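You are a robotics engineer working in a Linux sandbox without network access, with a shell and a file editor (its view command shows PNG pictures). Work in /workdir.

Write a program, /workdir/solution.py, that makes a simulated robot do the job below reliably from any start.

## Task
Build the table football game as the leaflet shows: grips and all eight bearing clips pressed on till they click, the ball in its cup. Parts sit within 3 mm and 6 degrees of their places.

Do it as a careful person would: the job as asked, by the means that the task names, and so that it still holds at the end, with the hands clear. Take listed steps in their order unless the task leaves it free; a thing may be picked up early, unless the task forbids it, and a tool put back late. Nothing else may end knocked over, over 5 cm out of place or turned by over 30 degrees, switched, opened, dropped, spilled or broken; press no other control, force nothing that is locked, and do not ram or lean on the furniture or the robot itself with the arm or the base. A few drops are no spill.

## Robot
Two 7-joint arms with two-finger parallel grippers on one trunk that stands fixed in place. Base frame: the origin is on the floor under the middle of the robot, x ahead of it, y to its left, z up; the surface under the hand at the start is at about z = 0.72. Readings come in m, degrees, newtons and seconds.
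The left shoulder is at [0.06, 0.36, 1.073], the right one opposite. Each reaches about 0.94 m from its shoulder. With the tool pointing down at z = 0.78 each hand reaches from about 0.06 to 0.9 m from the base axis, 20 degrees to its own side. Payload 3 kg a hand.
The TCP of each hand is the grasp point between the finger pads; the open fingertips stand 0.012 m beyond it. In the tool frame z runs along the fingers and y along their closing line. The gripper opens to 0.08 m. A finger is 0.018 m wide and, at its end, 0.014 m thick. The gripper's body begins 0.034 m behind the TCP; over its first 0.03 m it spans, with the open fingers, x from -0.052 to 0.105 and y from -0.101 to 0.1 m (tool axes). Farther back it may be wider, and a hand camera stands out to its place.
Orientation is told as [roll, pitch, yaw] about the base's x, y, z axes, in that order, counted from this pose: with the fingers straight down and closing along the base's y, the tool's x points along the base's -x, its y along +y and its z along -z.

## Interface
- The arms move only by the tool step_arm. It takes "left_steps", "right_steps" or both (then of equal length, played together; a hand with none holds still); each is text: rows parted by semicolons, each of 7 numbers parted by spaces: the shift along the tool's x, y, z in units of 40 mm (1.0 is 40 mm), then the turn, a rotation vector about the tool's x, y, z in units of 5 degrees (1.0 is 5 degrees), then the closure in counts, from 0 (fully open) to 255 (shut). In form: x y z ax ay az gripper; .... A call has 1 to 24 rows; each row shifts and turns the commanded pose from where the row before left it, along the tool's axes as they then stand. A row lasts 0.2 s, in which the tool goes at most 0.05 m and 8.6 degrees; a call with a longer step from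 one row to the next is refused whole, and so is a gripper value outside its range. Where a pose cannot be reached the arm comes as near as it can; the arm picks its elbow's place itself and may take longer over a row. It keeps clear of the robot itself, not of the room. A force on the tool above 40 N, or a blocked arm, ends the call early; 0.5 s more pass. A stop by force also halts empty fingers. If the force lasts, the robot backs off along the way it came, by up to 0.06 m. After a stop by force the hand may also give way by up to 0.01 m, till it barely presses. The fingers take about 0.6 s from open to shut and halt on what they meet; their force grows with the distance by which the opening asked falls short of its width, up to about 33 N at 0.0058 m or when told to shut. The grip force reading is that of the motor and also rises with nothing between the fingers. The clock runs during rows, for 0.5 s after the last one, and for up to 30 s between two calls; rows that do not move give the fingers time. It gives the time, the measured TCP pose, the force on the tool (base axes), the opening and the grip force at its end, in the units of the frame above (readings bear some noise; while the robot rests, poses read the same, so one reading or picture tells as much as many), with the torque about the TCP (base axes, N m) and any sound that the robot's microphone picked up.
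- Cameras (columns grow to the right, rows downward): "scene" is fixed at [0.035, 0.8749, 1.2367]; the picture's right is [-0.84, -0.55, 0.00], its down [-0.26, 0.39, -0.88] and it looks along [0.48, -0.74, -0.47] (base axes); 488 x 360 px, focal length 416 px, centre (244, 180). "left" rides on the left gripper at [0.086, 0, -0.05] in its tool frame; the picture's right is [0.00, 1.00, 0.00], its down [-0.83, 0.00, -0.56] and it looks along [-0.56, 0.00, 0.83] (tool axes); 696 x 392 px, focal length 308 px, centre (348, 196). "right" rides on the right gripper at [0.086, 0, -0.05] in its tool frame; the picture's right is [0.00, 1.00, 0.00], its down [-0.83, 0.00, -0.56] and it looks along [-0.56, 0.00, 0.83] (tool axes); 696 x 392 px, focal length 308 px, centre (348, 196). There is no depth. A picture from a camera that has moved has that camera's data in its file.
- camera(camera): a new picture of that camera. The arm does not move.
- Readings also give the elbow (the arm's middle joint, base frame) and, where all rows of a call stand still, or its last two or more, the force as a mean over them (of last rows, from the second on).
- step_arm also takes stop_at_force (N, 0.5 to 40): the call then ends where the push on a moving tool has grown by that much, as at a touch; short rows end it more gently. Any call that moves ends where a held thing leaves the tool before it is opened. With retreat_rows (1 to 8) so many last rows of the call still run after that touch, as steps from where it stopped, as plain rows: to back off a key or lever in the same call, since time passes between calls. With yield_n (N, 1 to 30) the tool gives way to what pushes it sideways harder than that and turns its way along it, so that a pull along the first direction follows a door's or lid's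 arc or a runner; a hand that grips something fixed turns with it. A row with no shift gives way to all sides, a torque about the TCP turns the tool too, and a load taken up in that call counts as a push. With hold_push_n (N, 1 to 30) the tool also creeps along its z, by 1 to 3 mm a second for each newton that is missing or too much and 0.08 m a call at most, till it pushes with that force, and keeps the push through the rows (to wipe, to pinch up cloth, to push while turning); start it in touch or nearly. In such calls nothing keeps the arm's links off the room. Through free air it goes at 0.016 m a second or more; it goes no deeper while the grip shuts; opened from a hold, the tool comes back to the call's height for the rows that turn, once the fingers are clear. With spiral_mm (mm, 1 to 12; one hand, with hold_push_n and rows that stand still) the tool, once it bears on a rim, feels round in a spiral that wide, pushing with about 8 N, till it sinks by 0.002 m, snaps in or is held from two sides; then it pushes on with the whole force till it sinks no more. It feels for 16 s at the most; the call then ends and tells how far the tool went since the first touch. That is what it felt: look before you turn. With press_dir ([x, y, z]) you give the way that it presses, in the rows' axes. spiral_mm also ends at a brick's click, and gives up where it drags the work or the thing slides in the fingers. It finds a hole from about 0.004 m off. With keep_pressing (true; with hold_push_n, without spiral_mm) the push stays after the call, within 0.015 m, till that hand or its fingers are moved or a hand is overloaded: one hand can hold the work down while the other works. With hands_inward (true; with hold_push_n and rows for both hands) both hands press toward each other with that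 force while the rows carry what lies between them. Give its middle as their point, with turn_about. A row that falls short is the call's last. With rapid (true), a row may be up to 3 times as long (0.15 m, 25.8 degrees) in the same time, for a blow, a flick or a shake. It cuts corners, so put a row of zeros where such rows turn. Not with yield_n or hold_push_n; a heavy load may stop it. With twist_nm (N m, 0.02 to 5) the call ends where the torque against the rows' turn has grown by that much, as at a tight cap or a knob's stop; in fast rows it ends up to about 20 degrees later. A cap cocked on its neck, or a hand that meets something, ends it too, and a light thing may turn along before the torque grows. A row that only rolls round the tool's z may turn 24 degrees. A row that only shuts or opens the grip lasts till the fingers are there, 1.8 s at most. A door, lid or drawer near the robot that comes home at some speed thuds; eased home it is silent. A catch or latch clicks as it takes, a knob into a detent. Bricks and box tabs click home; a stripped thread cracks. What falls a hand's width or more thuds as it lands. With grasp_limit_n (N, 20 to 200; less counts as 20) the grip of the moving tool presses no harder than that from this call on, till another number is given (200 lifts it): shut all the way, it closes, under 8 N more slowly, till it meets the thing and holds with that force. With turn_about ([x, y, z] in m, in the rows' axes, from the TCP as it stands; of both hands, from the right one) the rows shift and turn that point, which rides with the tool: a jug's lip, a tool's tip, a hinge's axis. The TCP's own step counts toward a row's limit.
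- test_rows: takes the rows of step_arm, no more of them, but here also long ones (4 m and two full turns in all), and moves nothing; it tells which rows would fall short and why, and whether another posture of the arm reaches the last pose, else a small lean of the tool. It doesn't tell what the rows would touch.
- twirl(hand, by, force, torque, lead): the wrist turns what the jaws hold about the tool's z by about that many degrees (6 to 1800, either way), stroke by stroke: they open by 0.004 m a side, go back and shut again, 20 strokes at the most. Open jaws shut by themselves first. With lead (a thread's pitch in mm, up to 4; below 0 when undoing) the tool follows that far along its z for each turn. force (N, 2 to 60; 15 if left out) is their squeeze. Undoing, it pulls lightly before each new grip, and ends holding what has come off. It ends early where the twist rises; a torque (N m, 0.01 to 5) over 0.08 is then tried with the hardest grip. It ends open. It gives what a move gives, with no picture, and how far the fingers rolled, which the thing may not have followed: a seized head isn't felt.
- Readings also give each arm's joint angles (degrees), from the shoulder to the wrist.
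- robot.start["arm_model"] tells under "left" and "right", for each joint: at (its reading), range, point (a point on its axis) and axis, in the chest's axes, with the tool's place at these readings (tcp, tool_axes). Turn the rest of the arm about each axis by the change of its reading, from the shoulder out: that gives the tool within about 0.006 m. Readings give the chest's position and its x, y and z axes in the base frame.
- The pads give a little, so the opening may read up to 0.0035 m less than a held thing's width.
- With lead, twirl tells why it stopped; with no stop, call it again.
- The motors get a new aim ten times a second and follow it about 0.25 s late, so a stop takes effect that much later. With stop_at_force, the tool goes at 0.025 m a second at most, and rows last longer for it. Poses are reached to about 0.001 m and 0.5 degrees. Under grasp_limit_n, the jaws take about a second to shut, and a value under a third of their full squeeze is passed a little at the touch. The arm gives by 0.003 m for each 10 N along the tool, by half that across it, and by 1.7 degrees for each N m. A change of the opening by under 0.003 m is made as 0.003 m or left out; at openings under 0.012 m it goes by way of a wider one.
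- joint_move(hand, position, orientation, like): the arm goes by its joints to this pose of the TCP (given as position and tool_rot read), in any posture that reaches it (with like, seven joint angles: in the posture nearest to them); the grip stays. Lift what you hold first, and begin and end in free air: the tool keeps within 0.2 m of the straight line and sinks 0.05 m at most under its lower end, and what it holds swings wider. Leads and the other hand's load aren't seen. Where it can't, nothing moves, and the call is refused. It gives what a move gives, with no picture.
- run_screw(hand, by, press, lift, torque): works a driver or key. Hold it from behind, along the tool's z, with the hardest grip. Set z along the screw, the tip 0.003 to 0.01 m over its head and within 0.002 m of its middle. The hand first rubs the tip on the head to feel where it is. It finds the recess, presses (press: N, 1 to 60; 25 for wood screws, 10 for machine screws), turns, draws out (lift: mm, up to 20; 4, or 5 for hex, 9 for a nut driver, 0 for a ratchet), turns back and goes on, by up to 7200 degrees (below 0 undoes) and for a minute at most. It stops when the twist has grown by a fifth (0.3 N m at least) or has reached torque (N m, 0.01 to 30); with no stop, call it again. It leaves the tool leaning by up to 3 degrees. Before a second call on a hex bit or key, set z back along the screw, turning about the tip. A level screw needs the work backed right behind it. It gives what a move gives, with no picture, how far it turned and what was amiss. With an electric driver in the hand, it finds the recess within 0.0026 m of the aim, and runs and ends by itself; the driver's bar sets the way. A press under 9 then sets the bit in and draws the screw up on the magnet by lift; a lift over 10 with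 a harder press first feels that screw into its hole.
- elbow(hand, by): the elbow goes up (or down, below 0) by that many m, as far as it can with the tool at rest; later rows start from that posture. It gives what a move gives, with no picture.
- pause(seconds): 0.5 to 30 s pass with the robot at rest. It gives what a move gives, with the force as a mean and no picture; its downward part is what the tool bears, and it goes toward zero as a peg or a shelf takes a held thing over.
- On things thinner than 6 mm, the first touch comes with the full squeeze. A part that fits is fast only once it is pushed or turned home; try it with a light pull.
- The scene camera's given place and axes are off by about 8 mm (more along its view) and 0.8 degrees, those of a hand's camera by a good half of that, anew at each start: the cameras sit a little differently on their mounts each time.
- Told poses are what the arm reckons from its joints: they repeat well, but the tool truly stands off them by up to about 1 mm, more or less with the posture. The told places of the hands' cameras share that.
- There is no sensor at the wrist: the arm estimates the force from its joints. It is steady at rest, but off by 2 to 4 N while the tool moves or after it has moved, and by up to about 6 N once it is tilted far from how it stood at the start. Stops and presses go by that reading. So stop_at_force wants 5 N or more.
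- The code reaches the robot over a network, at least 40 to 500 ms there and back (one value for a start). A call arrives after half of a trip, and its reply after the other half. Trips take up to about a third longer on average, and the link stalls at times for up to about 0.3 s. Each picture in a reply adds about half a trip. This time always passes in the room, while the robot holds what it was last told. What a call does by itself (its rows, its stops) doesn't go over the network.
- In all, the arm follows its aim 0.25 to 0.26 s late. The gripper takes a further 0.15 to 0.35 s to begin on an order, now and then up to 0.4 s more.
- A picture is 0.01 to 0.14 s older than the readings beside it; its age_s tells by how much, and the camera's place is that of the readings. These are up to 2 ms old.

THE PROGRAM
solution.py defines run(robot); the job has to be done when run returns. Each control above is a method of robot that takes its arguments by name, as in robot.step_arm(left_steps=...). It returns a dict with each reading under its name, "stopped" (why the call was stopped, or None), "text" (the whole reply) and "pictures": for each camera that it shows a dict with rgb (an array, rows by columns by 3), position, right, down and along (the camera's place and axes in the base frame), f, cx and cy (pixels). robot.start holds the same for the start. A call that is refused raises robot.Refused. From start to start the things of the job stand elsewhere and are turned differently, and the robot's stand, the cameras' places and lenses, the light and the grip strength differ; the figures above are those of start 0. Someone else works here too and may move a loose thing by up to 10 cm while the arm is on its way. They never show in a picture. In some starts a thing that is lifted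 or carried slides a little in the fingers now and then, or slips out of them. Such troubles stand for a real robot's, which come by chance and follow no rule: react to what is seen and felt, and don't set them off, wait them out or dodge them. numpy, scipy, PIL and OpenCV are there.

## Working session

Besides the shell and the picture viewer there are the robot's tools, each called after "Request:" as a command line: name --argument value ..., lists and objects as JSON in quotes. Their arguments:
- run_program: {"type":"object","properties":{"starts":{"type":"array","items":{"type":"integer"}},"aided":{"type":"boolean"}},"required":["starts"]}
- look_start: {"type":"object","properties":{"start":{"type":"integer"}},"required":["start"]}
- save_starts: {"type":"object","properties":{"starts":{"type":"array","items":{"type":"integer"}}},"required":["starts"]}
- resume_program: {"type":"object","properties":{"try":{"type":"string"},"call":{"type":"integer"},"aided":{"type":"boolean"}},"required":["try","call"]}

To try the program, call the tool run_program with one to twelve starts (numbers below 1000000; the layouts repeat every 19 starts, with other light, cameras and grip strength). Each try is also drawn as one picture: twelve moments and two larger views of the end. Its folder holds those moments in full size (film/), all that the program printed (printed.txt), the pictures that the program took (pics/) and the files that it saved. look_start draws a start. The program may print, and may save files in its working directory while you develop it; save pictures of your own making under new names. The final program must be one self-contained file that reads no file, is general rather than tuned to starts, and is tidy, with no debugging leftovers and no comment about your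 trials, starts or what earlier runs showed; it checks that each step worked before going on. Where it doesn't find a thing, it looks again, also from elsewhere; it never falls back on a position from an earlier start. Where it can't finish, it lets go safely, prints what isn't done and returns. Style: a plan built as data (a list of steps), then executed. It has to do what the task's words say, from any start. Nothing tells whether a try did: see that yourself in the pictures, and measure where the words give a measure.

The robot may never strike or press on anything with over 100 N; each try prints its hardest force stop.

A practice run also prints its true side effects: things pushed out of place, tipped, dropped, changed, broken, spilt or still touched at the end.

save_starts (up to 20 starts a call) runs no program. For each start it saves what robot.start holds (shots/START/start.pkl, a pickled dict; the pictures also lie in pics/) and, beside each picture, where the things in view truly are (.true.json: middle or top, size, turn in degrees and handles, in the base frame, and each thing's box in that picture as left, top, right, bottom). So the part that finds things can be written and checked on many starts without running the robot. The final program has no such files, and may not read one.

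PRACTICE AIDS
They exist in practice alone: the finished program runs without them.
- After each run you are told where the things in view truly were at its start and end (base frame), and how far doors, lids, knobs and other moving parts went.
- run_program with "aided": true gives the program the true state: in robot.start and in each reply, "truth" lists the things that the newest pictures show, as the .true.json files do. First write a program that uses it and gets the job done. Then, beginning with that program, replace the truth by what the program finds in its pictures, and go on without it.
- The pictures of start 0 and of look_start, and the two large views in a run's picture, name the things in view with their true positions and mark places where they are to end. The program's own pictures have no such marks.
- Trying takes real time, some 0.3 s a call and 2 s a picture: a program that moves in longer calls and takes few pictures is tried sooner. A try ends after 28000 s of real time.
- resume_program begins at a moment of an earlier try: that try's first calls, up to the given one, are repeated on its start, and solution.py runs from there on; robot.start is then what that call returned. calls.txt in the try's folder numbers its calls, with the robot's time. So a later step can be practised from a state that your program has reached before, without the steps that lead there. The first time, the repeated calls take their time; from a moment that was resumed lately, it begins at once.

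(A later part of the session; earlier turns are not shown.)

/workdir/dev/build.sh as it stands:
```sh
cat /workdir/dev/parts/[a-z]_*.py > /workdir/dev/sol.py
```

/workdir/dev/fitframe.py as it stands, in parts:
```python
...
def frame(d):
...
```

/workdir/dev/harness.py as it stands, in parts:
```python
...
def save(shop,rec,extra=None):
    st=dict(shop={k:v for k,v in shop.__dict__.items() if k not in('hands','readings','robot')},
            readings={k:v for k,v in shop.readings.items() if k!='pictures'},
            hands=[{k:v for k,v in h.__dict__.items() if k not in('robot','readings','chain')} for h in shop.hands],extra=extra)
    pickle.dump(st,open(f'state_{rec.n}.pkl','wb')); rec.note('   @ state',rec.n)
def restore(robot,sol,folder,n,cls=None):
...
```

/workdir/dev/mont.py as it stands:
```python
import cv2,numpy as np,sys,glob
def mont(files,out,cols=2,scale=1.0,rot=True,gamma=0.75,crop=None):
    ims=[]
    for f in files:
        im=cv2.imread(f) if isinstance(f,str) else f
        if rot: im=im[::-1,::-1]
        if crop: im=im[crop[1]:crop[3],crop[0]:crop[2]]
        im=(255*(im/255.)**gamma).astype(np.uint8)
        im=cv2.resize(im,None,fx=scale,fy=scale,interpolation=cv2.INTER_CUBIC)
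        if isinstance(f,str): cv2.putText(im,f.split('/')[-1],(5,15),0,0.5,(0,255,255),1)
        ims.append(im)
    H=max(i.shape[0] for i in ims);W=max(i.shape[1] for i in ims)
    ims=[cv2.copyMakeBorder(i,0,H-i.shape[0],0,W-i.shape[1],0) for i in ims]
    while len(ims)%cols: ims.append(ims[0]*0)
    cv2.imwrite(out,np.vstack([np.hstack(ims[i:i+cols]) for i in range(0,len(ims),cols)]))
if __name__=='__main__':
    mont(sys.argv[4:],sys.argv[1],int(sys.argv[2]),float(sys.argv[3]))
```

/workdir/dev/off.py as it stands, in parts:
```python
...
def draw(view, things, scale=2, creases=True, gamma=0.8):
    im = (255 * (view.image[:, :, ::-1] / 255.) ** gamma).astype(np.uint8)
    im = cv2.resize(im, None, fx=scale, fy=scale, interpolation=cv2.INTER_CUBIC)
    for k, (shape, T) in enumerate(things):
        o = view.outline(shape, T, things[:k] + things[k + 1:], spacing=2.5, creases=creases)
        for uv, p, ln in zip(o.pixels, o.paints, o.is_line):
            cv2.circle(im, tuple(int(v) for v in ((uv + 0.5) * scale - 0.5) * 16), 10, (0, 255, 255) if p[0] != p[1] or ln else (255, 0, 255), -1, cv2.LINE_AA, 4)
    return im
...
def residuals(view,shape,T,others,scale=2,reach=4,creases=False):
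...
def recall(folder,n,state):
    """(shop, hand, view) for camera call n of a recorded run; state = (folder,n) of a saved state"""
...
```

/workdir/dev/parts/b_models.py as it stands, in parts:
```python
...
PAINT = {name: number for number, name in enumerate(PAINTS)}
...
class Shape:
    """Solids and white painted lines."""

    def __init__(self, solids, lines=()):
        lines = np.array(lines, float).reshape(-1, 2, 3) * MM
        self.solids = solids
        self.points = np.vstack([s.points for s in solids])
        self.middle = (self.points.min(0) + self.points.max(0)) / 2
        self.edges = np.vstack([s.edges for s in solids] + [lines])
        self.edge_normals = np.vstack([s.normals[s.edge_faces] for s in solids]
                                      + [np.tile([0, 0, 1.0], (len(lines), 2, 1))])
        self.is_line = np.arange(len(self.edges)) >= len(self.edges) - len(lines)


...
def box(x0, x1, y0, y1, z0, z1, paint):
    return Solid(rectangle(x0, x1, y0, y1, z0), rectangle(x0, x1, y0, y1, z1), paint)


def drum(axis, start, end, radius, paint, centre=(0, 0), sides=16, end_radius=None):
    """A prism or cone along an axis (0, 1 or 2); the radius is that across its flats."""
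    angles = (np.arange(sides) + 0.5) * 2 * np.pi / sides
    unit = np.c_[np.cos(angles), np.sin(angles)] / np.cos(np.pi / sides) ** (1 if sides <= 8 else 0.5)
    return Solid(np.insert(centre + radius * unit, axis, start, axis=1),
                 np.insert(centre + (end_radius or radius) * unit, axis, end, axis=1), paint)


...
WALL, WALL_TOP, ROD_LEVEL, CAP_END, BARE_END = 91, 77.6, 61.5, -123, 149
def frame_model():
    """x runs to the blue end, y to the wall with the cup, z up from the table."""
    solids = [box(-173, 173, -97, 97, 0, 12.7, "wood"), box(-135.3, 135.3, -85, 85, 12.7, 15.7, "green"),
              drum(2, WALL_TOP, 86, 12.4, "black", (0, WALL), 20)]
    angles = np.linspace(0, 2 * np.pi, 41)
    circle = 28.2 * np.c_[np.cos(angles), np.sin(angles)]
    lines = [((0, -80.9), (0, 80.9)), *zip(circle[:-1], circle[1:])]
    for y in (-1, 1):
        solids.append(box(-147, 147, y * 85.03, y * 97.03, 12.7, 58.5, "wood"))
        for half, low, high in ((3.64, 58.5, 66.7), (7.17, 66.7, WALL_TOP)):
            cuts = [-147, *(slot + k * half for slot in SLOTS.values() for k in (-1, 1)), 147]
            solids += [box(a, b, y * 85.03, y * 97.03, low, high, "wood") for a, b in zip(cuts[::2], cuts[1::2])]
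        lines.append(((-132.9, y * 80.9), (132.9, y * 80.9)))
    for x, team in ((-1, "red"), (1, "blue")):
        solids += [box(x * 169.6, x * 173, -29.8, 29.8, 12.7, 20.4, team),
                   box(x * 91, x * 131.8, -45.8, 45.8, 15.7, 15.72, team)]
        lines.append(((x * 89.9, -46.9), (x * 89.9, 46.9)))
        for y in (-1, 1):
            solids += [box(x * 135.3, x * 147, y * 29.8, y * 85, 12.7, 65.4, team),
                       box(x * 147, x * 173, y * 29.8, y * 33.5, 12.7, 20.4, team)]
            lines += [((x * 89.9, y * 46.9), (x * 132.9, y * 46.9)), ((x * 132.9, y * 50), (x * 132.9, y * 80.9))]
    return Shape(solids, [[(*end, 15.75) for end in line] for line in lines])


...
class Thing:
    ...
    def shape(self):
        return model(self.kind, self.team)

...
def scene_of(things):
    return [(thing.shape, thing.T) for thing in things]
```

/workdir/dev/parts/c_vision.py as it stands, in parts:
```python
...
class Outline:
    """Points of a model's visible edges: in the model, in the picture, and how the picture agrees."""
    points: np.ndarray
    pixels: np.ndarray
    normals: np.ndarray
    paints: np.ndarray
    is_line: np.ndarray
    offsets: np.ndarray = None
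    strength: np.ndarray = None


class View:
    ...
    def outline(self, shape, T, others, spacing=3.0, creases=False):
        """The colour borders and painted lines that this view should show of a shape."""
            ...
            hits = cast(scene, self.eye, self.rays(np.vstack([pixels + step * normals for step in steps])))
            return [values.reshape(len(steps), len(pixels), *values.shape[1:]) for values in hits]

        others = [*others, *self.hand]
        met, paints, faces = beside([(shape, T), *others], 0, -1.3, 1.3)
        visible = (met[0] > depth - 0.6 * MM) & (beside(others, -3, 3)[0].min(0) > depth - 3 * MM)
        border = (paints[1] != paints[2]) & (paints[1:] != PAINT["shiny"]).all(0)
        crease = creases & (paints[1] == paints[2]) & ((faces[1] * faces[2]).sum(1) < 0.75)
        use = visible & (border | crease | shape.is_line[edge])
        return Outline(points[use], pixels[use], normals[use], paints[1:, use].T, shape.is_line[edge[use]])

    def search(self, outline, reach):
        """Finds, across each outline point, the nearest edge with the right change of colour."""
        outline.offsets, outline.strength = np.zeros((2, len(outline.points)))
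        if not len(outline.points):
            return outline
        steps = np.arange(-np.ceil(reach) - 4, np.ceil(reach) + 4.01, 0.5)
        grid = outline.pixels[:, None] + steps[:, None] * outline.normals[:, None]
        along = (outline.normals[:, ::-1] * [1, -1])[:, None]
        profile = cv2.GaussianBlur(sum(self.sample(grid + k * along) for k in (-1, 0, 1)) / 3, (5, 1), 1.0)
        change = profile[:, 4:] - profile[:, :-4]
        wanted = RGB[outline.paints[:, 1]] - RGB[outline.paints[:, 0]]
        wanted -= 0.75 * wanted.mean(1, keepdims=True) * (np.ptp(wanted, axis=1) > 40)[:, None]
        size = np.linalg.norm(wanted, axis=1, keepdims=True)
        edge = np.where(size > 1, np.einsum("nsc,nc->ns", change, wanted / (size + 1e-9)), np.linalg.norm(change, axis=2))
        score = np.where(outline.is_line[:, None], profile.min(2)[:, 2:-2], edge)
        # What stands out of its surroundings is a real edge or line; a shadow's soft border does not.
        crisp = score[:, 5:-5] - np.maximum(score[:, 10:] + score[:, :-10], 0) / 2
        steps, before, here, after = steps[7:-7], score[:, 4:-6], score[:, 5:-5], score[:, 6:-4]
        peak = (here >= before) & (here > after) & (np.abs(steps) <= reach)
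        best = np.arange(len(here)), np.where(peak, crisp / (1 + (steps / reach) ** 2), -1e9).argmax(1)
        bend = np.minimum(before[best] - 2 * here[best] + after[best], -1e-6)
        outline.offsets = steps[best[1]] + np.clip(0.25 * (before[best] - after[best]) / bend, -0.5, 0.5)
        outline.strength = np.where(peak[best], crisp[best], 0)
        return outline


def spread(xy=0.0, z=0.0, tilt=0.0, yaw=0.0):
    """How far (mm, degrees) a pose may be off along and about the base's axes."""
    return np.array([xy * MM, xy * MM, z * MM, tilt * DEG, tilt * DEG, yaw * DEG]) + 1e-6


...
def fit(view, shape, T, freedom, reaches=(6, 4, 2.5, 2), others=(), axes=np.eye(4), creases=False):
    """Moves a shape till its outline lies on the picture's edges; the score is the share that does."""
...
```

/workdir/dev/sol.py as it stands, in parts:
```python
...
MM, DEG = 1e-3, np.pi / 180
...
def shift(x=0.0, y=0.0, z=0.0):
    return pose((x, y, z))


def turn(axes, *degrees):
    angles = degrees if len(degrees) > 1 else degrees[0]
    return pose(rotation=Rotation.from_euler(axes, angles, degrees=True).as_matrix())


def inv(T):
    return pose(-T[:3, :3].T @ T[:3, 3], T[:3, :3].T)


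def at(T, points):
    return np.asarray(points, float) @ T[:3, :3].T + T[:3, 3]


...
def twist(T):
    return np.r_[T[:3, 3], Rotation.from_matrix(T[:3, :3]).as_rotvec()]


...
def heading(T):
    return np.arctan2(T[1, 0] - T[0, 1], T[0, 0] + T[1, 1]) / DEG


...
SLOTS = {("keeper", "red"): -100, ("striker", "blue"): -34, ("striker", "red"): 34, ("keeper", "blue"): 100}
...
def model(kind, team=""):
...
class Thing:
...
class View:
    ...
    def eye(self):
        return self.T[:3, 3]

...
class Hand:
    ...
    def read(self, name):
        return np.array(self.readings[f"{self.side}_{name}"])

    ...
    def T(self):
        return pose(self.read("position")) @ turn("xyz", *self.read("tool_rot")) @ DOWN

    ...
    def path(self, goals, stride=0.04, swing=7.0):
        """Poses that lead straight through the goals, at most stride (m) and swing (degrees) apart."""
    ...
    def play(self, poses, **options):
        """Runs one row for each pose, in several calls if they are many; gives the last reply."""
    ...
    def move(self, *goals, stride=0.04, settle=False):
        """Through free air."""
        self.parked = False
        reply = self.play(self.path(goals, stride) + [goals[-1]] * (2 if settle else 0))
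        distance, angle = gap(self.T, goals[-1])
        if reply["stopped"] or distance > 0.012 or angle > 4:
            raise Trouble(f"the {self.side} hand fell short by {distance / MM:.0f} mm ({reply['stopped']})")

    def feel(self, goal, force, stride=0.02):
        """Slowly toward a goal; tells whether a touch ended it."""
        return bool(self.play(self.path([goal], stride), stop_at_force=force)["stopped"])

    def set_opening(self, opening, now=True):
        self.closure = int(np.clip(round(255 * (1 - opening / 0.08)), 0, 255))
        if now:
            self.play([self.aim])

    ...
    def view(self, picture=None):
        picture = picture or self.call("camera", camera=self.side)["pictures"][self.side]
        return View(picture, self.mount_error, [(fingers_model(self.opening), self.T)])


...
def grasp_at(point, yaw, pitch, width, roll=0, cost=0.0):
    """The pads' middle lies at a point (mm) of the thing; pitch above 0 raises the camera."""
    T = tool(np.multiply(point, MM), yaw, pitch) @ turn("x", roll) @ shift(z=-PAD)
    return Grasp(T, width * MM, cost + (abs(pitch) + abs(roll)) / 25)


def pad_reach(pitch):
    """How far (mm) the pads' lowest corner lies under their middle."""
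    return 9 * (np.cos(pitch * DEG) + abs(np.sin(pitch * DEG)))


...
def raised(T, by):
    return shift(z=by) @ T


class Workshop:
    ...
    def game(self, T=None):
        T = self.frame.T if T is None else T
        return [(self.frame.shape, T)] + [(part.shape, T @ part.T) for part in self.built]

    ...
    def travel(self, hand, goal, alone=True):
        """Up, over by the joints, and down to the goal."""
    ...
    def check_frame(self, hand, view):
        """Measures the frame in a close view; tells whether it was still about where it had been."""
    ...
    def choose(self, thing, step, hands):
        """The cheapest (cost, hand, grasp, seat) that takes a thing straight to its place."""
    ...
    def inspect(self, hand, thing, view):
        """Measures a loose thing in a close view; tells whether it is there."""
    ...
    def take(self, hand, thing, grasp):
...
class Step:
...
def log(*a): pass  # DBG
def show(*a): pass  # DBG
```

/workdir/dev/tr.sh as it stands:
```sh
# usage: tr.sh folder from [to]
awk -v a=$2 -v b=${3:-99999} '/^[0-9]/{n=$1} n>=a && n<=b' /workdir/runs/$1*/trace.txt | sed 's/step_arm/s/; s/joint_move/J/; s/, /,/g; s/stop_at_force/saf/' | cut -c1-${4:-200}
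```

View /workdir/tmp/a.png

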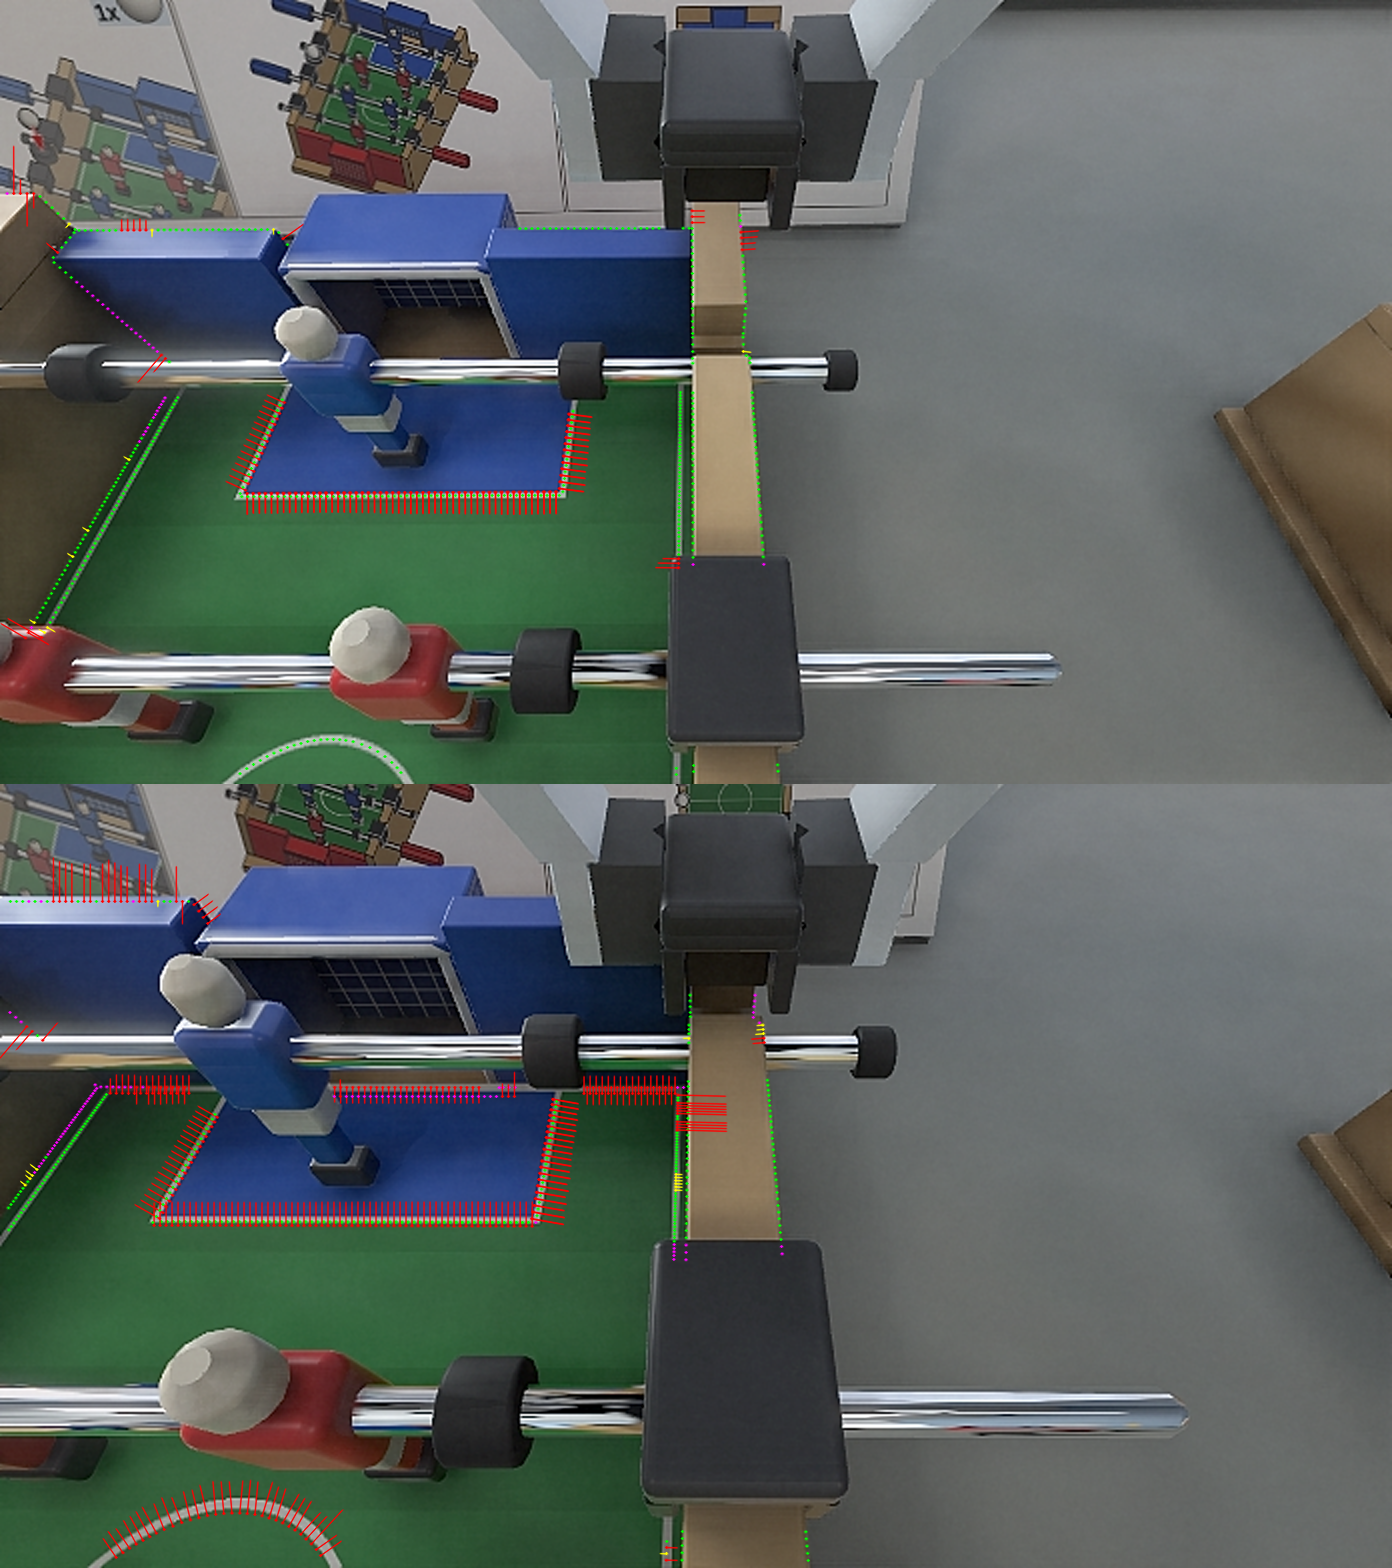

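```bash
cd /workdir && cat dev/t_cal.py | head -30; cat > tmp/a.py <<'E'
import sys,os; sys.path.insert(0,'/workdir/dev')
from off import *
T0=shift(0.498,0.0414,0.72)@turn('z',-1.0)
for folder in ('012_start0','013_start0','014_start0'):
    states=sorted(int(f.split('_')[-1][:-4]) for f in glob.glob(f'runs/{folder}/state_*.pkl'))
    for f in sorted(glob.glob(f'runs/{folder}/v*_frame.jpg')):
        n=int(os.path.basename(f)[1:4]); st=min(s for s in states if s>=n)
        shop,hand,v=recall(folder,n,(folder,st))
        others=scene_of(shop.things)+shop.game()[1:]+[(hand.held.shape,hand.T@hand.held.T)]
        p=at(inv(T0),(hand.T@hand.held.T)[:3,3]); p[2]=0.07; out=f'{n} {hand.side[0]} {(p[:2]*1000).round()} '
        for cr in (False,True):
            r=fit(v,shop.frame.shape,T0,spread(3,1,0.15,1.5),(12,8,5,3,2,2),others,creases=cr)
            out+=f'| {r.score:.2f} {r.count:4d} {((at(r.T,p)-at(T0,p))*1000).round(1)} {heading(r.T):.2f} '
        print(out)
E
python tmp/a.py > tmp/before.txt
python - <<'E'
p='/workdir/dev/parts/b_models.py'
s=open(p).read()
s=s.replace('''    """Solids and white painted lines."""

    def __init__(self, solids, lines=()):
        lines = np.array(lines, float).reshape(-1, 2, 3) * MM
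        self.solids = solids
        self.points = np.vstack([s.points for s in solids])
        self.middle = (self.points.min(0) + self.points.max(0)) / 2
        self.edges = np.vstack([s.edges for s in solids] + [lines])
        self.edge_normals = np.vstack([s.normals[s.edge_faces] for s in solids]
                                      + [np.tile([0, 0, 1.0], (len(lines), 2, 1))])
        self.is_line = np.arange(len(self.edges)) >= len(self.edges) - len(lines)
''','''    """Solids, a floor whose own edges are not to be seen, and white lines on that floor."""

    def __init__(self, solids, floor=(), lines=()):
        lines = np.array(lines, float).reshape(-1, 2, 3) * MM
        aside = np.cross([0, 0, 1], np.diff(lines, axis=1))
        aside *= 1.1 * MM / np.linalg.norm(aside, axis=2, keepdims=True)
        borders = np.vstack([lines + aside, (lines - aside)[:, ::-1]])
        self.solids = [*solids, *floor]
        self.points = np.vstack([s.points for s in solids])
        self.middle = (self.points.min(0) + self.points.max(0)) / 2
        self.edges = np.vstack([s.edges for s in solids] + [borders])
        self.edge_normals = np.vstack([s.normals[s.edge_faces] for s in solids]
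                                      + [np.tile([0, 0, 1.0], (len(borders), 2, 1))])
        self.is_line = np.arange(len(self.edges)) >= len(self.edges) - len(borders)
''')
s=s.replace('''    solids = [box(-173, 173, -97, 97, 0, 12.7, "wood"), box(-135.3, 135.3, -85, 85, 12.7, 15.7, "green"),
              drum(2, WALL_TOP, 86, 12.4, "black", (0, WALL), 20)]
''','''    solids = [box(-173, 173, -97, 97, 0, 12.7, "wood"), drum(2, WALL_TOP, 86, 12.4, "black", (0, WALL), 20)]
    floor = [box(-135.3, 135.3, -85, 85, 12.7, 15.7, "green")]
''')
s=s.replace('''        solids += [box(x * 169.6, x * 173, -29.8, 29.8, 12.7, 20.4, team),
                   box(x * 91, x * 131.8, -45.8, 45.8, 15.7, 15.72, team)]
''','''        solids.append(box(x * 169.6, x * 173, -29.8, 29.8, 12.7, 20.4, team))
        floor.append(box(x * 91, x * 131.8, -45.8, 45.8, 15.7, 15.72, team))
''')
s=s.replace("return Shape(solids, [[(*end, 15.75)","return Shape(solids, floor, [[(*end, 15.75)")
open(p,'w').write(s)
p='/workdir/dev/parts/c_vision.py'
s=open(p).read()
s=s.replace("    is_line: np.ndarray\n","")
s=s.replace('''        use = visible & (border | crease | shape.is_line[edge])
        return Outline(points[use], pixels[use], normals[use], paints[1:, use].T, shape.is_line[edge[use]])
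''','''        use = visible & (border | crease | shape.is_line[edge])
        paints[1:, shape.is_line[edge]] = [[PAINT["green"]], [PAINT["white"]]]
        return Outline(points[use], pixels[use], normals[use], paints[1:, use].T)
''')
s=s.replace('''        edge = np.where(size > 1, np.einsum("nsc,nc->ns", change, wanted / (size + 1e-9)), np.linalg.norm(change, axis=2))
        score = np.where(outline.is_line[:, None], profile.min(2)[:, 2:-2], edge)
        # What stands out of its surroundings is a real edge or line; a shadow's soft border does not.
''','''        score = np.where(size > 1, np.einsum("nsc,nc->ns", change, wanted / (size + 1e-9)), np.linalg.norm(change, axis=2))
        # What stands out of its surroundings is a real edge; a shadow's soft border does not.
''')
open(p,'w').write(s)
p='/workdir/dev/off.py'
s=open(p).read()
s=s.replace("for uv, p, ln in zip(o.pixels, o.paints, o.is_line):","for uv, p in zip(o.pixels, o.paints):").replace("if p[0] != p[1] or ln else","if p[0] != p[1] else")
open(p,'w').write(s)
E
sh dev/build.sh; python tmp/a.py > tmp/after.txt; paste <(cut -d'|' -f1,2 tmp/before.txt) <(cut -d'|' -f2- tmp/after.txt)
```

```text
import sys; sys.path.insert(0,'/workdir/dev')
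from off import *
out={}
for s in range(19):
    L=survey(s); tr=[t for e in L for t in e[3] if 'frame' in t['name']][0]; line=f'{s}'
    for side in SIDES:
        t=time.time()
        vs=[view_of(e) for e in L[4:] if e[0]==side]
        T=find_frame(vs[0])
        if T is None: line+=' none'; continue
        err,F,worst=calibrate(vs,T); out[s,side]=err,F
        line+=f' | n{len(vs)} w{worst:.1f} {np.round(twist(err)*1000,1)} F {np.round((at(F,[0,.0035,.043])-tr["centre"])*1000,1)} {(heading(F)-tr["yaw"]-90+180)%360-180:.2f} {time.time()-t:.0f}s'
    d=pickle.load(open(f'/workdir/shots/{s}/start.pkl','rb'))
    for side in SIDES:
        T=find_frame(view_of((side,d,d['pictures'][side],None)))
        line+=' -' if T is None else ' %.0f'%(1000*np.linalg.norm(T[:2,3]-F[:2,3]))
    print(line)
pickle.dump(out,open('/workdir/tmp/cal.pkl','wb'))
52 r [-152.    0.] | 0.77  756 [ 0.  -0.3  0.2] -1.14 	 0.73  666 [ 0.  -0.3  0.2] -1.13 | 0.73 1057 [ 0.1 -0.2  0.4] -1.17 
54 r [-152.   -0.] | 0.76  796 [ 0.  -0.3  0.3] -1.17 	 0.72  694 [ 0.  -0.4  0.3] -1.17 | 0.74 1026 [ 0.  -0.3  0.6] -1.19 
75 r [152.  -2.] | 0.81 1254 [-0.2  0.1  0.3] -1.22 	 0.91 1064 [-0.3  0.1  0.3] -1.22 | 0.88 1545 [-0.2  0.2  0.3] -1.24 
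77 r [152.   0.] | 0.78 1352 [-0.4  0.3  0.2] -1.20 	 0.88 1143 [-0.4  0.3  0.2] -1.17 | 0.84 1661 [-0.3  0.3  0.2] -1.21 
98 r [-101.    1.] | 0.80 1313 [-0.3  0.   0.3] -1.24 	 0.93 1283 [-0.4  0.1  0.2] -1.25 | 0.85 1798 [-0.3  0.1  0.3] -1.23 
100 r [-100.   -0.] | 0.89 1105 [-0.2 -0.2  0.4] -1.21 	 0.95 1153 [-0.3 -0.2  0.3] -1.23 | 0.77 1587 [-0.2 -0.2  0.4] -1.23 
118 r [34. -1.] | 0.68 1754 [-0.3  0.   0.8] -1.17 	 0.86 1601 [-0.3  0.   0.8] -1.16 | 0.84 1919 [-0.3  0.   0.9] -1.18 
120 r [34.  0.] | 0.74 1404 [-0.3  0.1  0.7] -1.21 	 0.93 1248 [-0.4  0.   0.7] -1.22 | 0.88 1350 [-0.4  0.   0.7] -1.22 
140 l [99. -0.] | 0.77 1176 [0.6 0.1 0.1] -0.91 	 0.96 1092 [0.6 0.1 0.1] -0.91 | 0.85 1510 [ 0.8 -0.1  0. ] -0.94 
142 l [101.   1.] | 0.73  803 [ 0.8 -0.   0.4] -0.91 	 0.90  738 [ 0.8 -0.   0.4] -0.98 | 0.75 1102 [0.9 0.  0.4] -0.97 
161 l [-33.  -1.] | 0.66 1581 [0.8 0.5 0.3] -0.94 	 0.90 1510 [0.8 0.6 0.3] -0.92 | 0.87 1805 [0.8 0.6 0.3] -0.92 
163 l [-34.   1.] | 0.76 1179 [0.9 0.3 0.2] -0.93 	 0.91 1127 [0.9 0.3 0.3] -0.90 | 0.87 1250 [0.8 0.3 0.3] -0.89 
183 r [-99. -91.] | 0.88  861 [0.  0.4 0.3] -1.16 	 0.91  921 [0.  0.4 0.2] -1.16 | 0.79 1357 [0.  0.4 0.3] -1.17 
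185 r [-100.  -90.] | 0.87  756 [0.3 0.1 0.3] -1.19 	 0.90  818 [0.3 0.1 0.3] -1.18 | 0.76 1165 [0.3 0.2 0.4] -1.17 
215 l [-34. -91.] | 0.83  532 [0.8 0.1 0.3] -0.90 	 0.92  602 [0.8 0.1 0.2] -0.91 | 0.89  776 [0.8 0.1 0.3] -0.94 
217 l [-33. -90.] | 0.76  495 [ 0.9 -0.  -0.3] -0.83 	 0.92  563 [ 0.8 -0.  -0.1] -0.88 | 0.91  587 [ 0.7 -0.  -0. ] -0.88 
240 r [ 35. -91.] | 0.65  798 [-0.3  0.3  0.5] -1.17 	 0.91  863 [-0.3  0.3  0.7] -1.18 | 0.90  986 [-0.3  0.3  0.8] -1.19 
242 r [ 34. -91.] | 0.69  484 [-0.2  0.6  0.3] -1.16 	 0.93  599 [-0.1  0.6  0.2] -1.17 | 0.91  608 [-0.1  0.6  0.1] -1.18 
271 l [100. -90.] | 0.67  642 [ 0.9 -0.3  0.1] -0.90 	 0.89  653 [ 0.9 -0.2  0.1] -0.89 | 0.91  772 [ 0.9 -0.3  0.3] -0.91 
273 l [101. -91.] | 0.50  723 [-0.5 -0.   0. ] -0.87 	 0.84  676 [ 1.2 -0.1  0.1] -0.84 | 0.81  735 [ 1.  -0.1  0.6] -0.94 
```

```bash
cd /workdir && (python dev/t_cal.py > tmp/cal_new.txt 2>&1 &) ; cat > solution.py <<'E'
import sys; sys.path.insert(0,'/workdir/dev')
import sol,harness
from sol import *
def run(robot):
    shop,robot,_=harness.restore(robot,sol,'014_start0',256); log=sol.log
    rods=list(SLOTS)
    for k,step in enumerate([Step('clip',rod=rods[i],wall=w) for i,w in ((0,1),(2,1),(1,1),(3,1))]):
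        opts=[(shop.choose(t,step,shop.hands),t) for t in shop.things if t.kind=='clip']
        (cost,hand,grasp,seat),thing=min(opts,key=lambda o:o[0][0]); log('choose',np.array([o[0][0] for o in opts]),hand.side,grasp.T[:3,3])
        hand.set_opening(0.06,now=False)
        shop.travel(hand,raised(thing.T@grasp.T,0.05))
        shop.inspect(hand,thing,hand.view())
        shop.take(hand,thing,grasp)
        hand.move(raised(hand.aim,0.07),settle=True)
        for _ in range(2):
            shop.travel(hand,raised(shop.frame.T@seat@inv(hand.held.T),0.035))
            F=shop.check_frame(hand,hand.view())
            if F is not None: break
        goal=F@seat@inv(hand.held.T)
        off=[shift(1.5*MM),shift(0,1.5*MM),shift(-2.5*MM),np.eye(4)][k]
        goal=off@goal; log('goal',goal[:3,3]*1000)
        hand.move(raised(goal,0.014),settle=True)
        if hand.feel(raised(goal,-0.003),6,0.003) and hand.T[2,3]>goal[2,3]+0.004:
            r=hand.play([hand.aim]*2,hold_push_n=10,spiral_mm=4); log('spiral')
        else: r=hand.play(hand.path([raised(goal,-0.012)],0.0015))
        hand.move(raised(goal,0.001),settle=True)
        hand.set_opening(0.028); hand.held=None
        hand.move(raised(goal,0.04),settle=True)
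        v=hand.view(); r=fit(v,thing.shape,F@seat,spread(0.3,2,0.5,1),others=shop.game()); log('placed',r.score,twist(inv(F@seat)@r.T)*1000)
        sol.show(v,[(thing.shape,r.T)],'placed')
        shop.built.append(Thing(step.kind,step.team,seat))
        harness.save(shop,robot)
E
```

```text
(no output)
```

Request:
resume_program --try "014_start0" --call 256 --aided true

```text
start 0: the program crashed; ended at 460 s after 58 calls; force stops 0; side effects: ft clip r4 is still touched; picture: runs/015_start0/film.png
truly, at the start (base frame, m): table football frame middle [0.498, 0.045, 0.763], turned -91.0 degrees; keeper rod middle [0.54, -0.338, 0.763], turned 90.0 degrees; striker rod middle [0.6, -0.338, 0.763], turned -90.0 degrees; red goal middle [0.587, -0.155, 0.744], turned 88.0 degrees; striker rod middle [0.54, 0.358, 0.763], turned 90.0 degrees; keeper rod middle [0.6, 0.358, 0.763], turned -90.0 degrees; blue goal middle [0.391, 0.344, 0.744], turned 151.0 degrees; game ball middle [0.695, 0.374, 0.73], turned 124.0 degrees; rod grip middle [0.448, -0.315, 0.73], turned 137.0 degrees; rod grip middle [0.32, -0.267, 0.73], turned 157.0 degrees; bearing clip middle [0.428, -0.203, 0.729], turned -38.0 degrees; bearing clip middle [0.482, -0.132, 0.729], turned 164.0 degrees; bearing clip middle [0.396, -0.283, 0.729], turned -104.0 degrees; bearing clip middle [0.488, -0.389, 0.729], turned -61.0 degrees; rod grip middle [0.453, 0.271, 0.73], turned -61.0 degrees; rod grip middle [0.427, 0.448, 0.73], turned -55.0 degrees
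truly, at the end (base frame, m): table football frame middle [0.498, 0.045, 0.763], turned -91.0 degrees; keeper rod middle [0.401, 0.029, 0.771], turned -1.0 degrees; striker rod middle [0.531, 0.027, 0.771], turned 179.0 degrees; red goal middle [0.346, 0.044, 0.757], turned 89.0 degrees; striker rod middle [0.464, 0.055, 0.771], turned 179.0 degrees; keeper rod middle [0.599, 0.052, 0.771], turned -172.0 degrees; blue goal middle [0.651, 0.038, 0.757], turned -91.0 degrees; game ball middle [0.695, 0.374, 0.73], turned 124.0 degrees; rod grip middle [0.448, -0.315, 0.73], turned 137.0 degrees; rod grip middle [0.32, -0.267, 0.73], turned 157.0 degrees; bearing clip middle [0.534, 0.132, 0.796], turned 89.0 degrees; bearing clip middle [0.462, -0.049, 0.796], turned 89.0 degrees; bearing clip middle [0.454, 0.126, 0.807], turned 89.0 degrees; rod grip middle [0.453, 0.271, 0.73], turned -61.0 degrees; rod grip middle [0.427, 0.448, 0.73], turned -55.0 degrees; bearing clip middle [0.673, 0.22, 0.729], turned 23.0 degrees
Traceback (most recent call last):
  File "solution.py", line 26, in run
    hand.move(raised(goal,0.001),settle=True)
    ~~~~~~~~~^^^^^^^^^^^^^^^^^^^^^^^^^^^^^^^^
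  File "/workdir/dev/sol.py", line 875, in move
    raise Trouble(f"the {self.side} hand fell short by {distance / MM:.0f} mm ({reply['stopped']})")
sol.Trouble: the right hand fell short by 17 mm (None)
```

```bash
cd /workdir && sh dev/tr.sh 015_start0 170 999 370 | grep -E "#|saf|heard|spiral|stopped" | sed 's/ r\[[^]]*\]//; s/: the force on the tool changed.*//'; cat tmp/cal_new.txt | cut -c1-220
```

```text
   # inspect clip 0.60  [-1.2,-0.36,-0.82,-0.0,-0.0,-4.17]
264 s {'saf': 7} t366.6 l p[377.5,518.1,735.4] F[-1.7,-0.8,-0.7] w30.4 
   # held [-0.1,0.15,-0.22,0.0,-1.75,-0.27] 0.0185
   # frame 0.91 1026 [1.25,-0.64,-0.12,-1.49,2.17,2.5]
   # goal [402.43,134.25,802.79]
272 s {'saf': 6} t378.1 l p[402.2,134.5,805.0] F[-3.4,-1.5,0.0] w18.5 stopped in row 6 (left hand)
273 s  t380.7 l p[401.7,134.3,803.1] F[-13.5,3.9,34.3] w18.5  heard=snap
   # placed 0.4822 [-0.17,-0.11,0.49,1.23,-3.34,-3.99]
   # choose [inf,1.22,3.18,2.78] left [-0.0006,0.0,0.0176]
   # inspect clip 0.90  [-1.04,-0.18,-0.24,0.0,-0.0,5.76]
283 s {'saf': 7} t394.7 l p[427.4,-203.5,737.0] F[-2.0,-0.3,-1.1] w30.4 
   # held [-0.078,-0.6001,0.3664,0.0,-0.0,0.1899] 0.0185
   # frame 0.94 861 [0.2508,-0.3125,0.2173,1.0114,1.0227,-1.1497]
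   # goal [535.81,132.8,804.12]
291 s {'saf': 6} t405.3 l p[536.3,133.5,815.1] F[-2.0,1.1,-0.9] w18.5 stopped in row 4 (left hand)
292 s {'hold_push_n': 10,'spiral_mm': 4} t410.1 l p[533.8,131.2,805.7] F[-0.6,1.3,0.1] w18.5 stopped in row 2 (left hand): it sank and bears again,or is held from two sides; the commanded pose is now the measured one the left tool went since the first touch=[-0.0023,-0.0018,-0.0093] stopped in row 2 (left hand)=it sank and bears again,or is held from
   # spiral
293 s  t411.3 l p[534.3,131.5,804.3] F[-8.7,4.8,21.2] w18.5  heard=snap
   # placed 0.5473 [-0.17,0.17,-0.77,-4.29,-1.07,-22.25]
   # choose [inf,4.18,2.79] right [-0.0012,0.0,0.0186]
   # inspect clip 0.86  [1.06,-1.44,-0.23,0.0,-0.0,6.7]
304 s {'saf': 7} t429.4 r p[487.3,-389.7,738.4] F[-0.6,-0.7,0.3] w30.4 
   # held [0.14,-0.01,-0.0,3.19,0.01,-2.96] 0.0185
   # frame 0.93 866 [-2.16,0.23,0.31,-1.26,1.6,-3.33]
   # goal [464.34,133.13,805.48]
312 s {'saf': 6} t443.8 r p[464.8,132.8,819.1] F[1.1,-1.8,1.2] w18.2 stopped in row 2 (right hand)
313 s {'hold_push_n': 10,'spiral_mm': 4} t459.2 r p[454.5,125.5,819.3] F[3.4,-2.2,5.8] w18.2  the right tool went since the first touch=[-0.0098,-0.0074,-0.0001]
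   # spiral
0 | n4 w1.9 [ 4.7 -1.2  1.2 -1.4 -1.3  0.1] F [ 0.6 -0.1 -0. ] 0.06 2s | n4 w2.5 [-3.6 -3.1  6.5 -0.5  5.   6.1] F [-0.6 -0.1  0.1] 0.03 1s 5 3
1 | n3 w1.4 [ -5.9  -5.4 -10.1  -5.9  -3.   -5.8] F [-0.8  0.4 -0.1] 0.45 1s | n4 w1.8 [-2.7 -2.4 -5.  -0.6  0.2 -1.3] F [-0.1  0.8  0.3] 0.09 1s 10 6
2 | n4 w1.7 [ 0.1  0.7 -3.7  1.1 -0.5 -4.8] F [-0.5  0.6 -0.1] 0.22 1s | n4 w2.4 [-2.1 -5.4 -4.3  0.8  7.1 -7.3] F [0.2 0.8 0.1] 0.50 1s 0 10
3 | n3 w1.9 [-0.9 -1.3 -4.3  0.7 -1.5  0.1] F [ 1.1 -0.7 -0. ] -0.56 1s | n4 w3.0 [-1.3  3.4 -1.  -2.7  5.   3.3] F [ 0.1 -0.1  0.1] 0.06 1s 2 3
4 | n4 w2.3 [-5.  -2.   0.3 -3.4 -8.3  3.4] F [ 1.6 -0.1 -0.1] 0.33 1s | n4 w1.7 [-5.1 -4.1 -1.8 -1.9  2.3  3.7] F [ 0. -0.  0.] 0.66 1s 8 5
5 | n4 w2.6 [-0.4  1.8 -3.3 10.8 -3.3 -2.6] F [ 0.8 -1.4  0.1] -0.66 1s | n4 w2.2 [  4.8  -1.1  -7.2  -4.7  -5.9 -10.1] F [-0.5  0.1 -0.2] -0.58 1s 5 6
6 | n4 w3.1 [ 4.8  2.4 -8.9  7.5  1.9  0.2] F [-0.4  0.   0.2] -0.51 1s | n3 w1.2 [ 2.4 -0.5 -4.8 -0.5 -1.8  9.3] F [ 0.4  0.5 -0. ] -0.65 1s 8 3
7 | n3 w1.9 [ 0.4 -6.2 -3.  -3.   8.  -2.3] F [-0.9 -0.2 -0. ] -0.24 1s | n3 w1.5 [-1.6 -1.1 -5.9 -0.1  0.6  4.3] F [-0.3  0.3 -0. ] 0.20 1s 6 3
8 | n3 w1.4 [ 1.4 -1.3 -1.2 -1.8 11.3  0.1] F [0.7 0.5 0. ] 0.28 1s | n3 w0.7 [ 4.6  0.8 -1.7  2.  -6.8 -4.2] F [-0.1  0.2 -0.1] -0.10 1s 7 2
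9 | n3 w0.9 [ 1.1  2.9 -0.3  6.6  3.5  1.3] F [-1.3 -0.9 -0. ] -0.63 1s | n3 w1.3 [ 5.8 -6.8 -1.5  0.2  0.8 -5.6] F [-0.6  0.5 -0. ] -0.04 1s 6 9
10 | n4 w1.9 [-1.   0.4  5.2  5.2  6.3 -4.1] F [-1.1 -0.9 -0.1] -0.57 1s | n4 w2.9 [-5.4 -1.   3.3 -2.5 -1.5  1.5] F [-0.9 -0.5  0. ] -0.49 1s 4 6
11 | n3 w1.2 [-0.7 -1.3  1.3  5.3 -4.5  4.4] F [ 0.2  1.3 -0.1] 0.10 1s | n4 w1.3 [-1.4  2.4  8.6  1.2 -6.7 -5.5] F [1.  0.9 0.4] 0.65 1s 3 8
12 | n4 w1.5 [ 1.4 -3.3  0.9  6.8  3.4  0.4] F [-0.8 -1.1  0.1] -0.20 1s | n4 w1.1 [-2.3 -2.3 -3.8 -1.8 -6.4  3.9] F [-0.7 -0.3  0.3] 0.00 1s - 5
13 | n3 w1.5 [ 3.6 -3.8 -3.2 -5.  -4.4  6.5] F [ 1.8 -0.5  0.1] -0.85 1s | n3 w1.8 [-1.   3.3 -0.4  4.6  5.8  5.6] F [-0.2  0.4 -0. ] -0.46 1s 6 1
14 | n3 w3.8 [-1.8  0.3 -2.8 -7.4 -1.   2.8] F [-0.2 -1.2 -0.1] 0.05 1s | n4 w2.0 [-5.6 -0.8 -4.5 -2.8 -0.1 -2.1] F [0.5 0.5 0. ] 0.53 1s 2 7
15 | n4 w1.6 [ 4.6 -1.6  0.4  0.7  3.4 -0.3] F [ 0.3 -0.3 -0. ] -0.14 1s | n4 w2.9 [  2.5  -0.8   3.3  -1.3   7.5 -16.3] F [ 0.8 -0.5 -0.1] 0.36 1s 6 4
16 | n4 w1.2 [ 1.3 -0.6 -6.2  6.4  3.4 -0.2] F [-0.6  1.7 -0. ] 0.51 1s | n4 w1.5 [ 8.7 -1.3 -7.5  7.  -5.4  6.9] F [0.3 0.6 0.1] 0.27 1s 6 10
17 | n4 w1.5 [ 1.  -2.6 -0.   3.4  2.3 -5.8] F [-0.  -0.5  0.2] 0.62 1s | n4 w6.5 [-3.1 -1.1 -3.7 -6.1 11.3 -0.2] F [ 0.6 -1.2 -0.2] 1.10 1s 3 0
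18 | n3 w0.8 [ -5.8   6.9 -11.4   6.9  -7.3   4.2] F [-1.2 -0.4 -0. ] 0.58 1s | n3 w0.6 [ 0.4  0.9 14.1 -2.4 -3.3 -0.6] F [-0.2  0.3  0. ] 0.40 1s 9 9
```

```bash
cd /workdir && sh dev/tr.sh 015_start0 300 999 130; python dev/mont.py tmp/a.png 2 0.55 runs/015_start0/v*_frame.jpg runs/015_start0/v*placed.jpg
```

```text
300 J  t423.6 r p[485.5,-388.7,870.6] r[0.3,24.0,-151.7] F[0.5,-1.1,-0.8] w28.4 
301 s  t425.3 r p[486.1,-389.2,788.7] r[-0.3,24.0,-152.1] F[0.3,0.5,1.0] w59.4 
302 camera right
   # inspect clip 0.86  [1.06,-1.44,-0.23,0.0,-0.0,6.7]
303 s  t426.8 r p[487.5,-389.4,788.6] r[0.3,24.0,-151.8] F[0.6,-0.3,-0.3] w30.4 
304 s {'saf': 7} t429.4 r p[487.3,-389.7,738.4] r[0.2,24.0,-151.4] F[-0.6,-0.7,0.3] w30.4 
305 s  t430.6 r p[487.3,-389.9,738.4] r[0.2,24.0,-151.4] F[-0.4,-0.9,0.4] w18.5 
   # held [0.14,-0.01,-0.0,3.19,0.01,-2.96] 0.0185
306 s  t431.9 r p[487.2,-389.7,808.5] r[-0.3,24.0,-151.8] F[1.0,-1.7,-0.6] w18.5 
307 s  t433.5 r p[486.9,-389.8,895.0] r[-0.3,24.0,-151.8] F[0.9,-0.1,-1.1] w18.5 
308 J  t439.8 r p[468.3,132.2,894.5] r[0.3,24.1,-0.9] F[0.0,-1.7,0.1] w18.2 
309 s  t441.2 r p[468.8,132.9,840.4] r[-0.1,23.8,-1.1] F[0.0,-2.0,0.1] w18.2 
310 camera right
   # frame 0.93 866 [-2.16,0.23,0.31,-1.26,1.6,-3.33]
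   # goal [464.34,133.13,805.48]
311 s  t442.8 r p[464.5,132.6,819.3] r[-0.1,23.9,-1.1] F[0.7,-2.0,1.0] w18.2 
312 s {'saf': 6} t443.8 r p[464.8,132.8,819.1] r[-0.1,23.9,-1.1] F[1.1,-1.8,1.2] w18.2 stopped in row 2 (right hand): the force on
313 s {'hold_push_n': 10,'spiral_mm': 4} t459.2 r p[454.5,125.5,819.3] r[0.2,24.0,-1.1] F[3.4,-2.2,5.8] w18.2  the right tool went
   # spiral
314 s  t460.4 r p[455.2,126.5,819.1] r[0.3,23.9,-1.1] F[-5.2,-10.7,33.6] w18.2 
```

View /workdir/tmp/a.png

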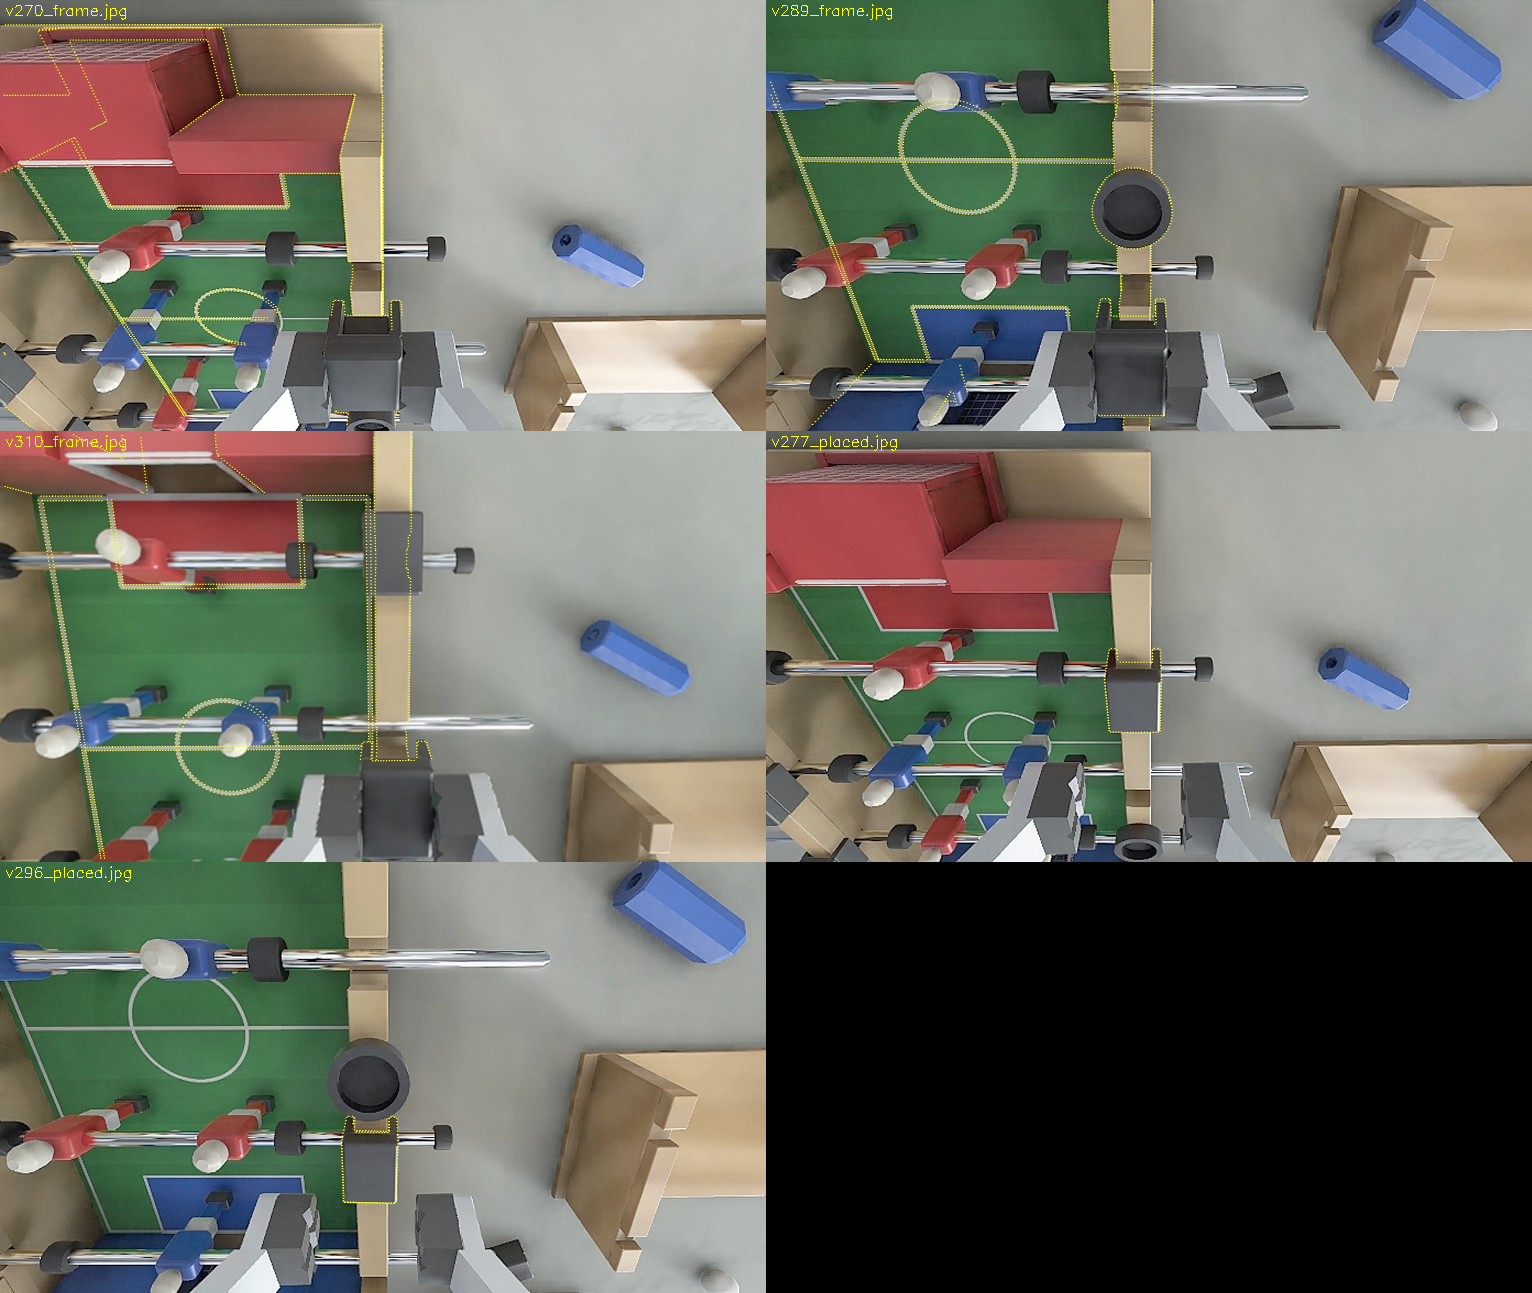

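```bash
cd /workdir && cat > tmp/a.py <<'E'
import sys,os; sys.path.insert(0,'/workdir/dev')
from off import *
ims=[]
for folder,n,st in (('015_start0',310,296),('014_start0',179,186),('014_start0',185,186),('014_start0',242,243)):
    shop,hand,v=recall(folder,n,(folder,st))
    held=hand.held.T if hand.held else inv(grasp_at((0,0,pad_reach(24)+4),0,24,18.8).T)
    r=fit(v,model('clip'),hand.T@held,spread(0.3,3,3,0.3),(8,5,3,2),others=shop.game()); print(r.score,r.count,twist(inv(hand.T@held)@r.T)*1000)
    ims.append(residuals(v,model('clip'),hand.T@held,[],scale=5,creases=True)[:700,1350:2150])
mont(ims,'tmp/a.png',2,1,False,1)
E
python tmp/a.py
```

```text
0.7602003645489428 44 [ 0.06  -0.117 -1.601 -4.465  3.933  0.144]
0.9218532599350582 44 [-0.105 -0.24   1.605 -8.884 16.975 -1.16 ]
0.7630718133141939 45 [-0.072  0.243  0.61  -4.872 17.656  0.553]
0.823135600821594 45 [  0.007   0.295   1.089  -2.698 -37.423  -1.4  ]
```

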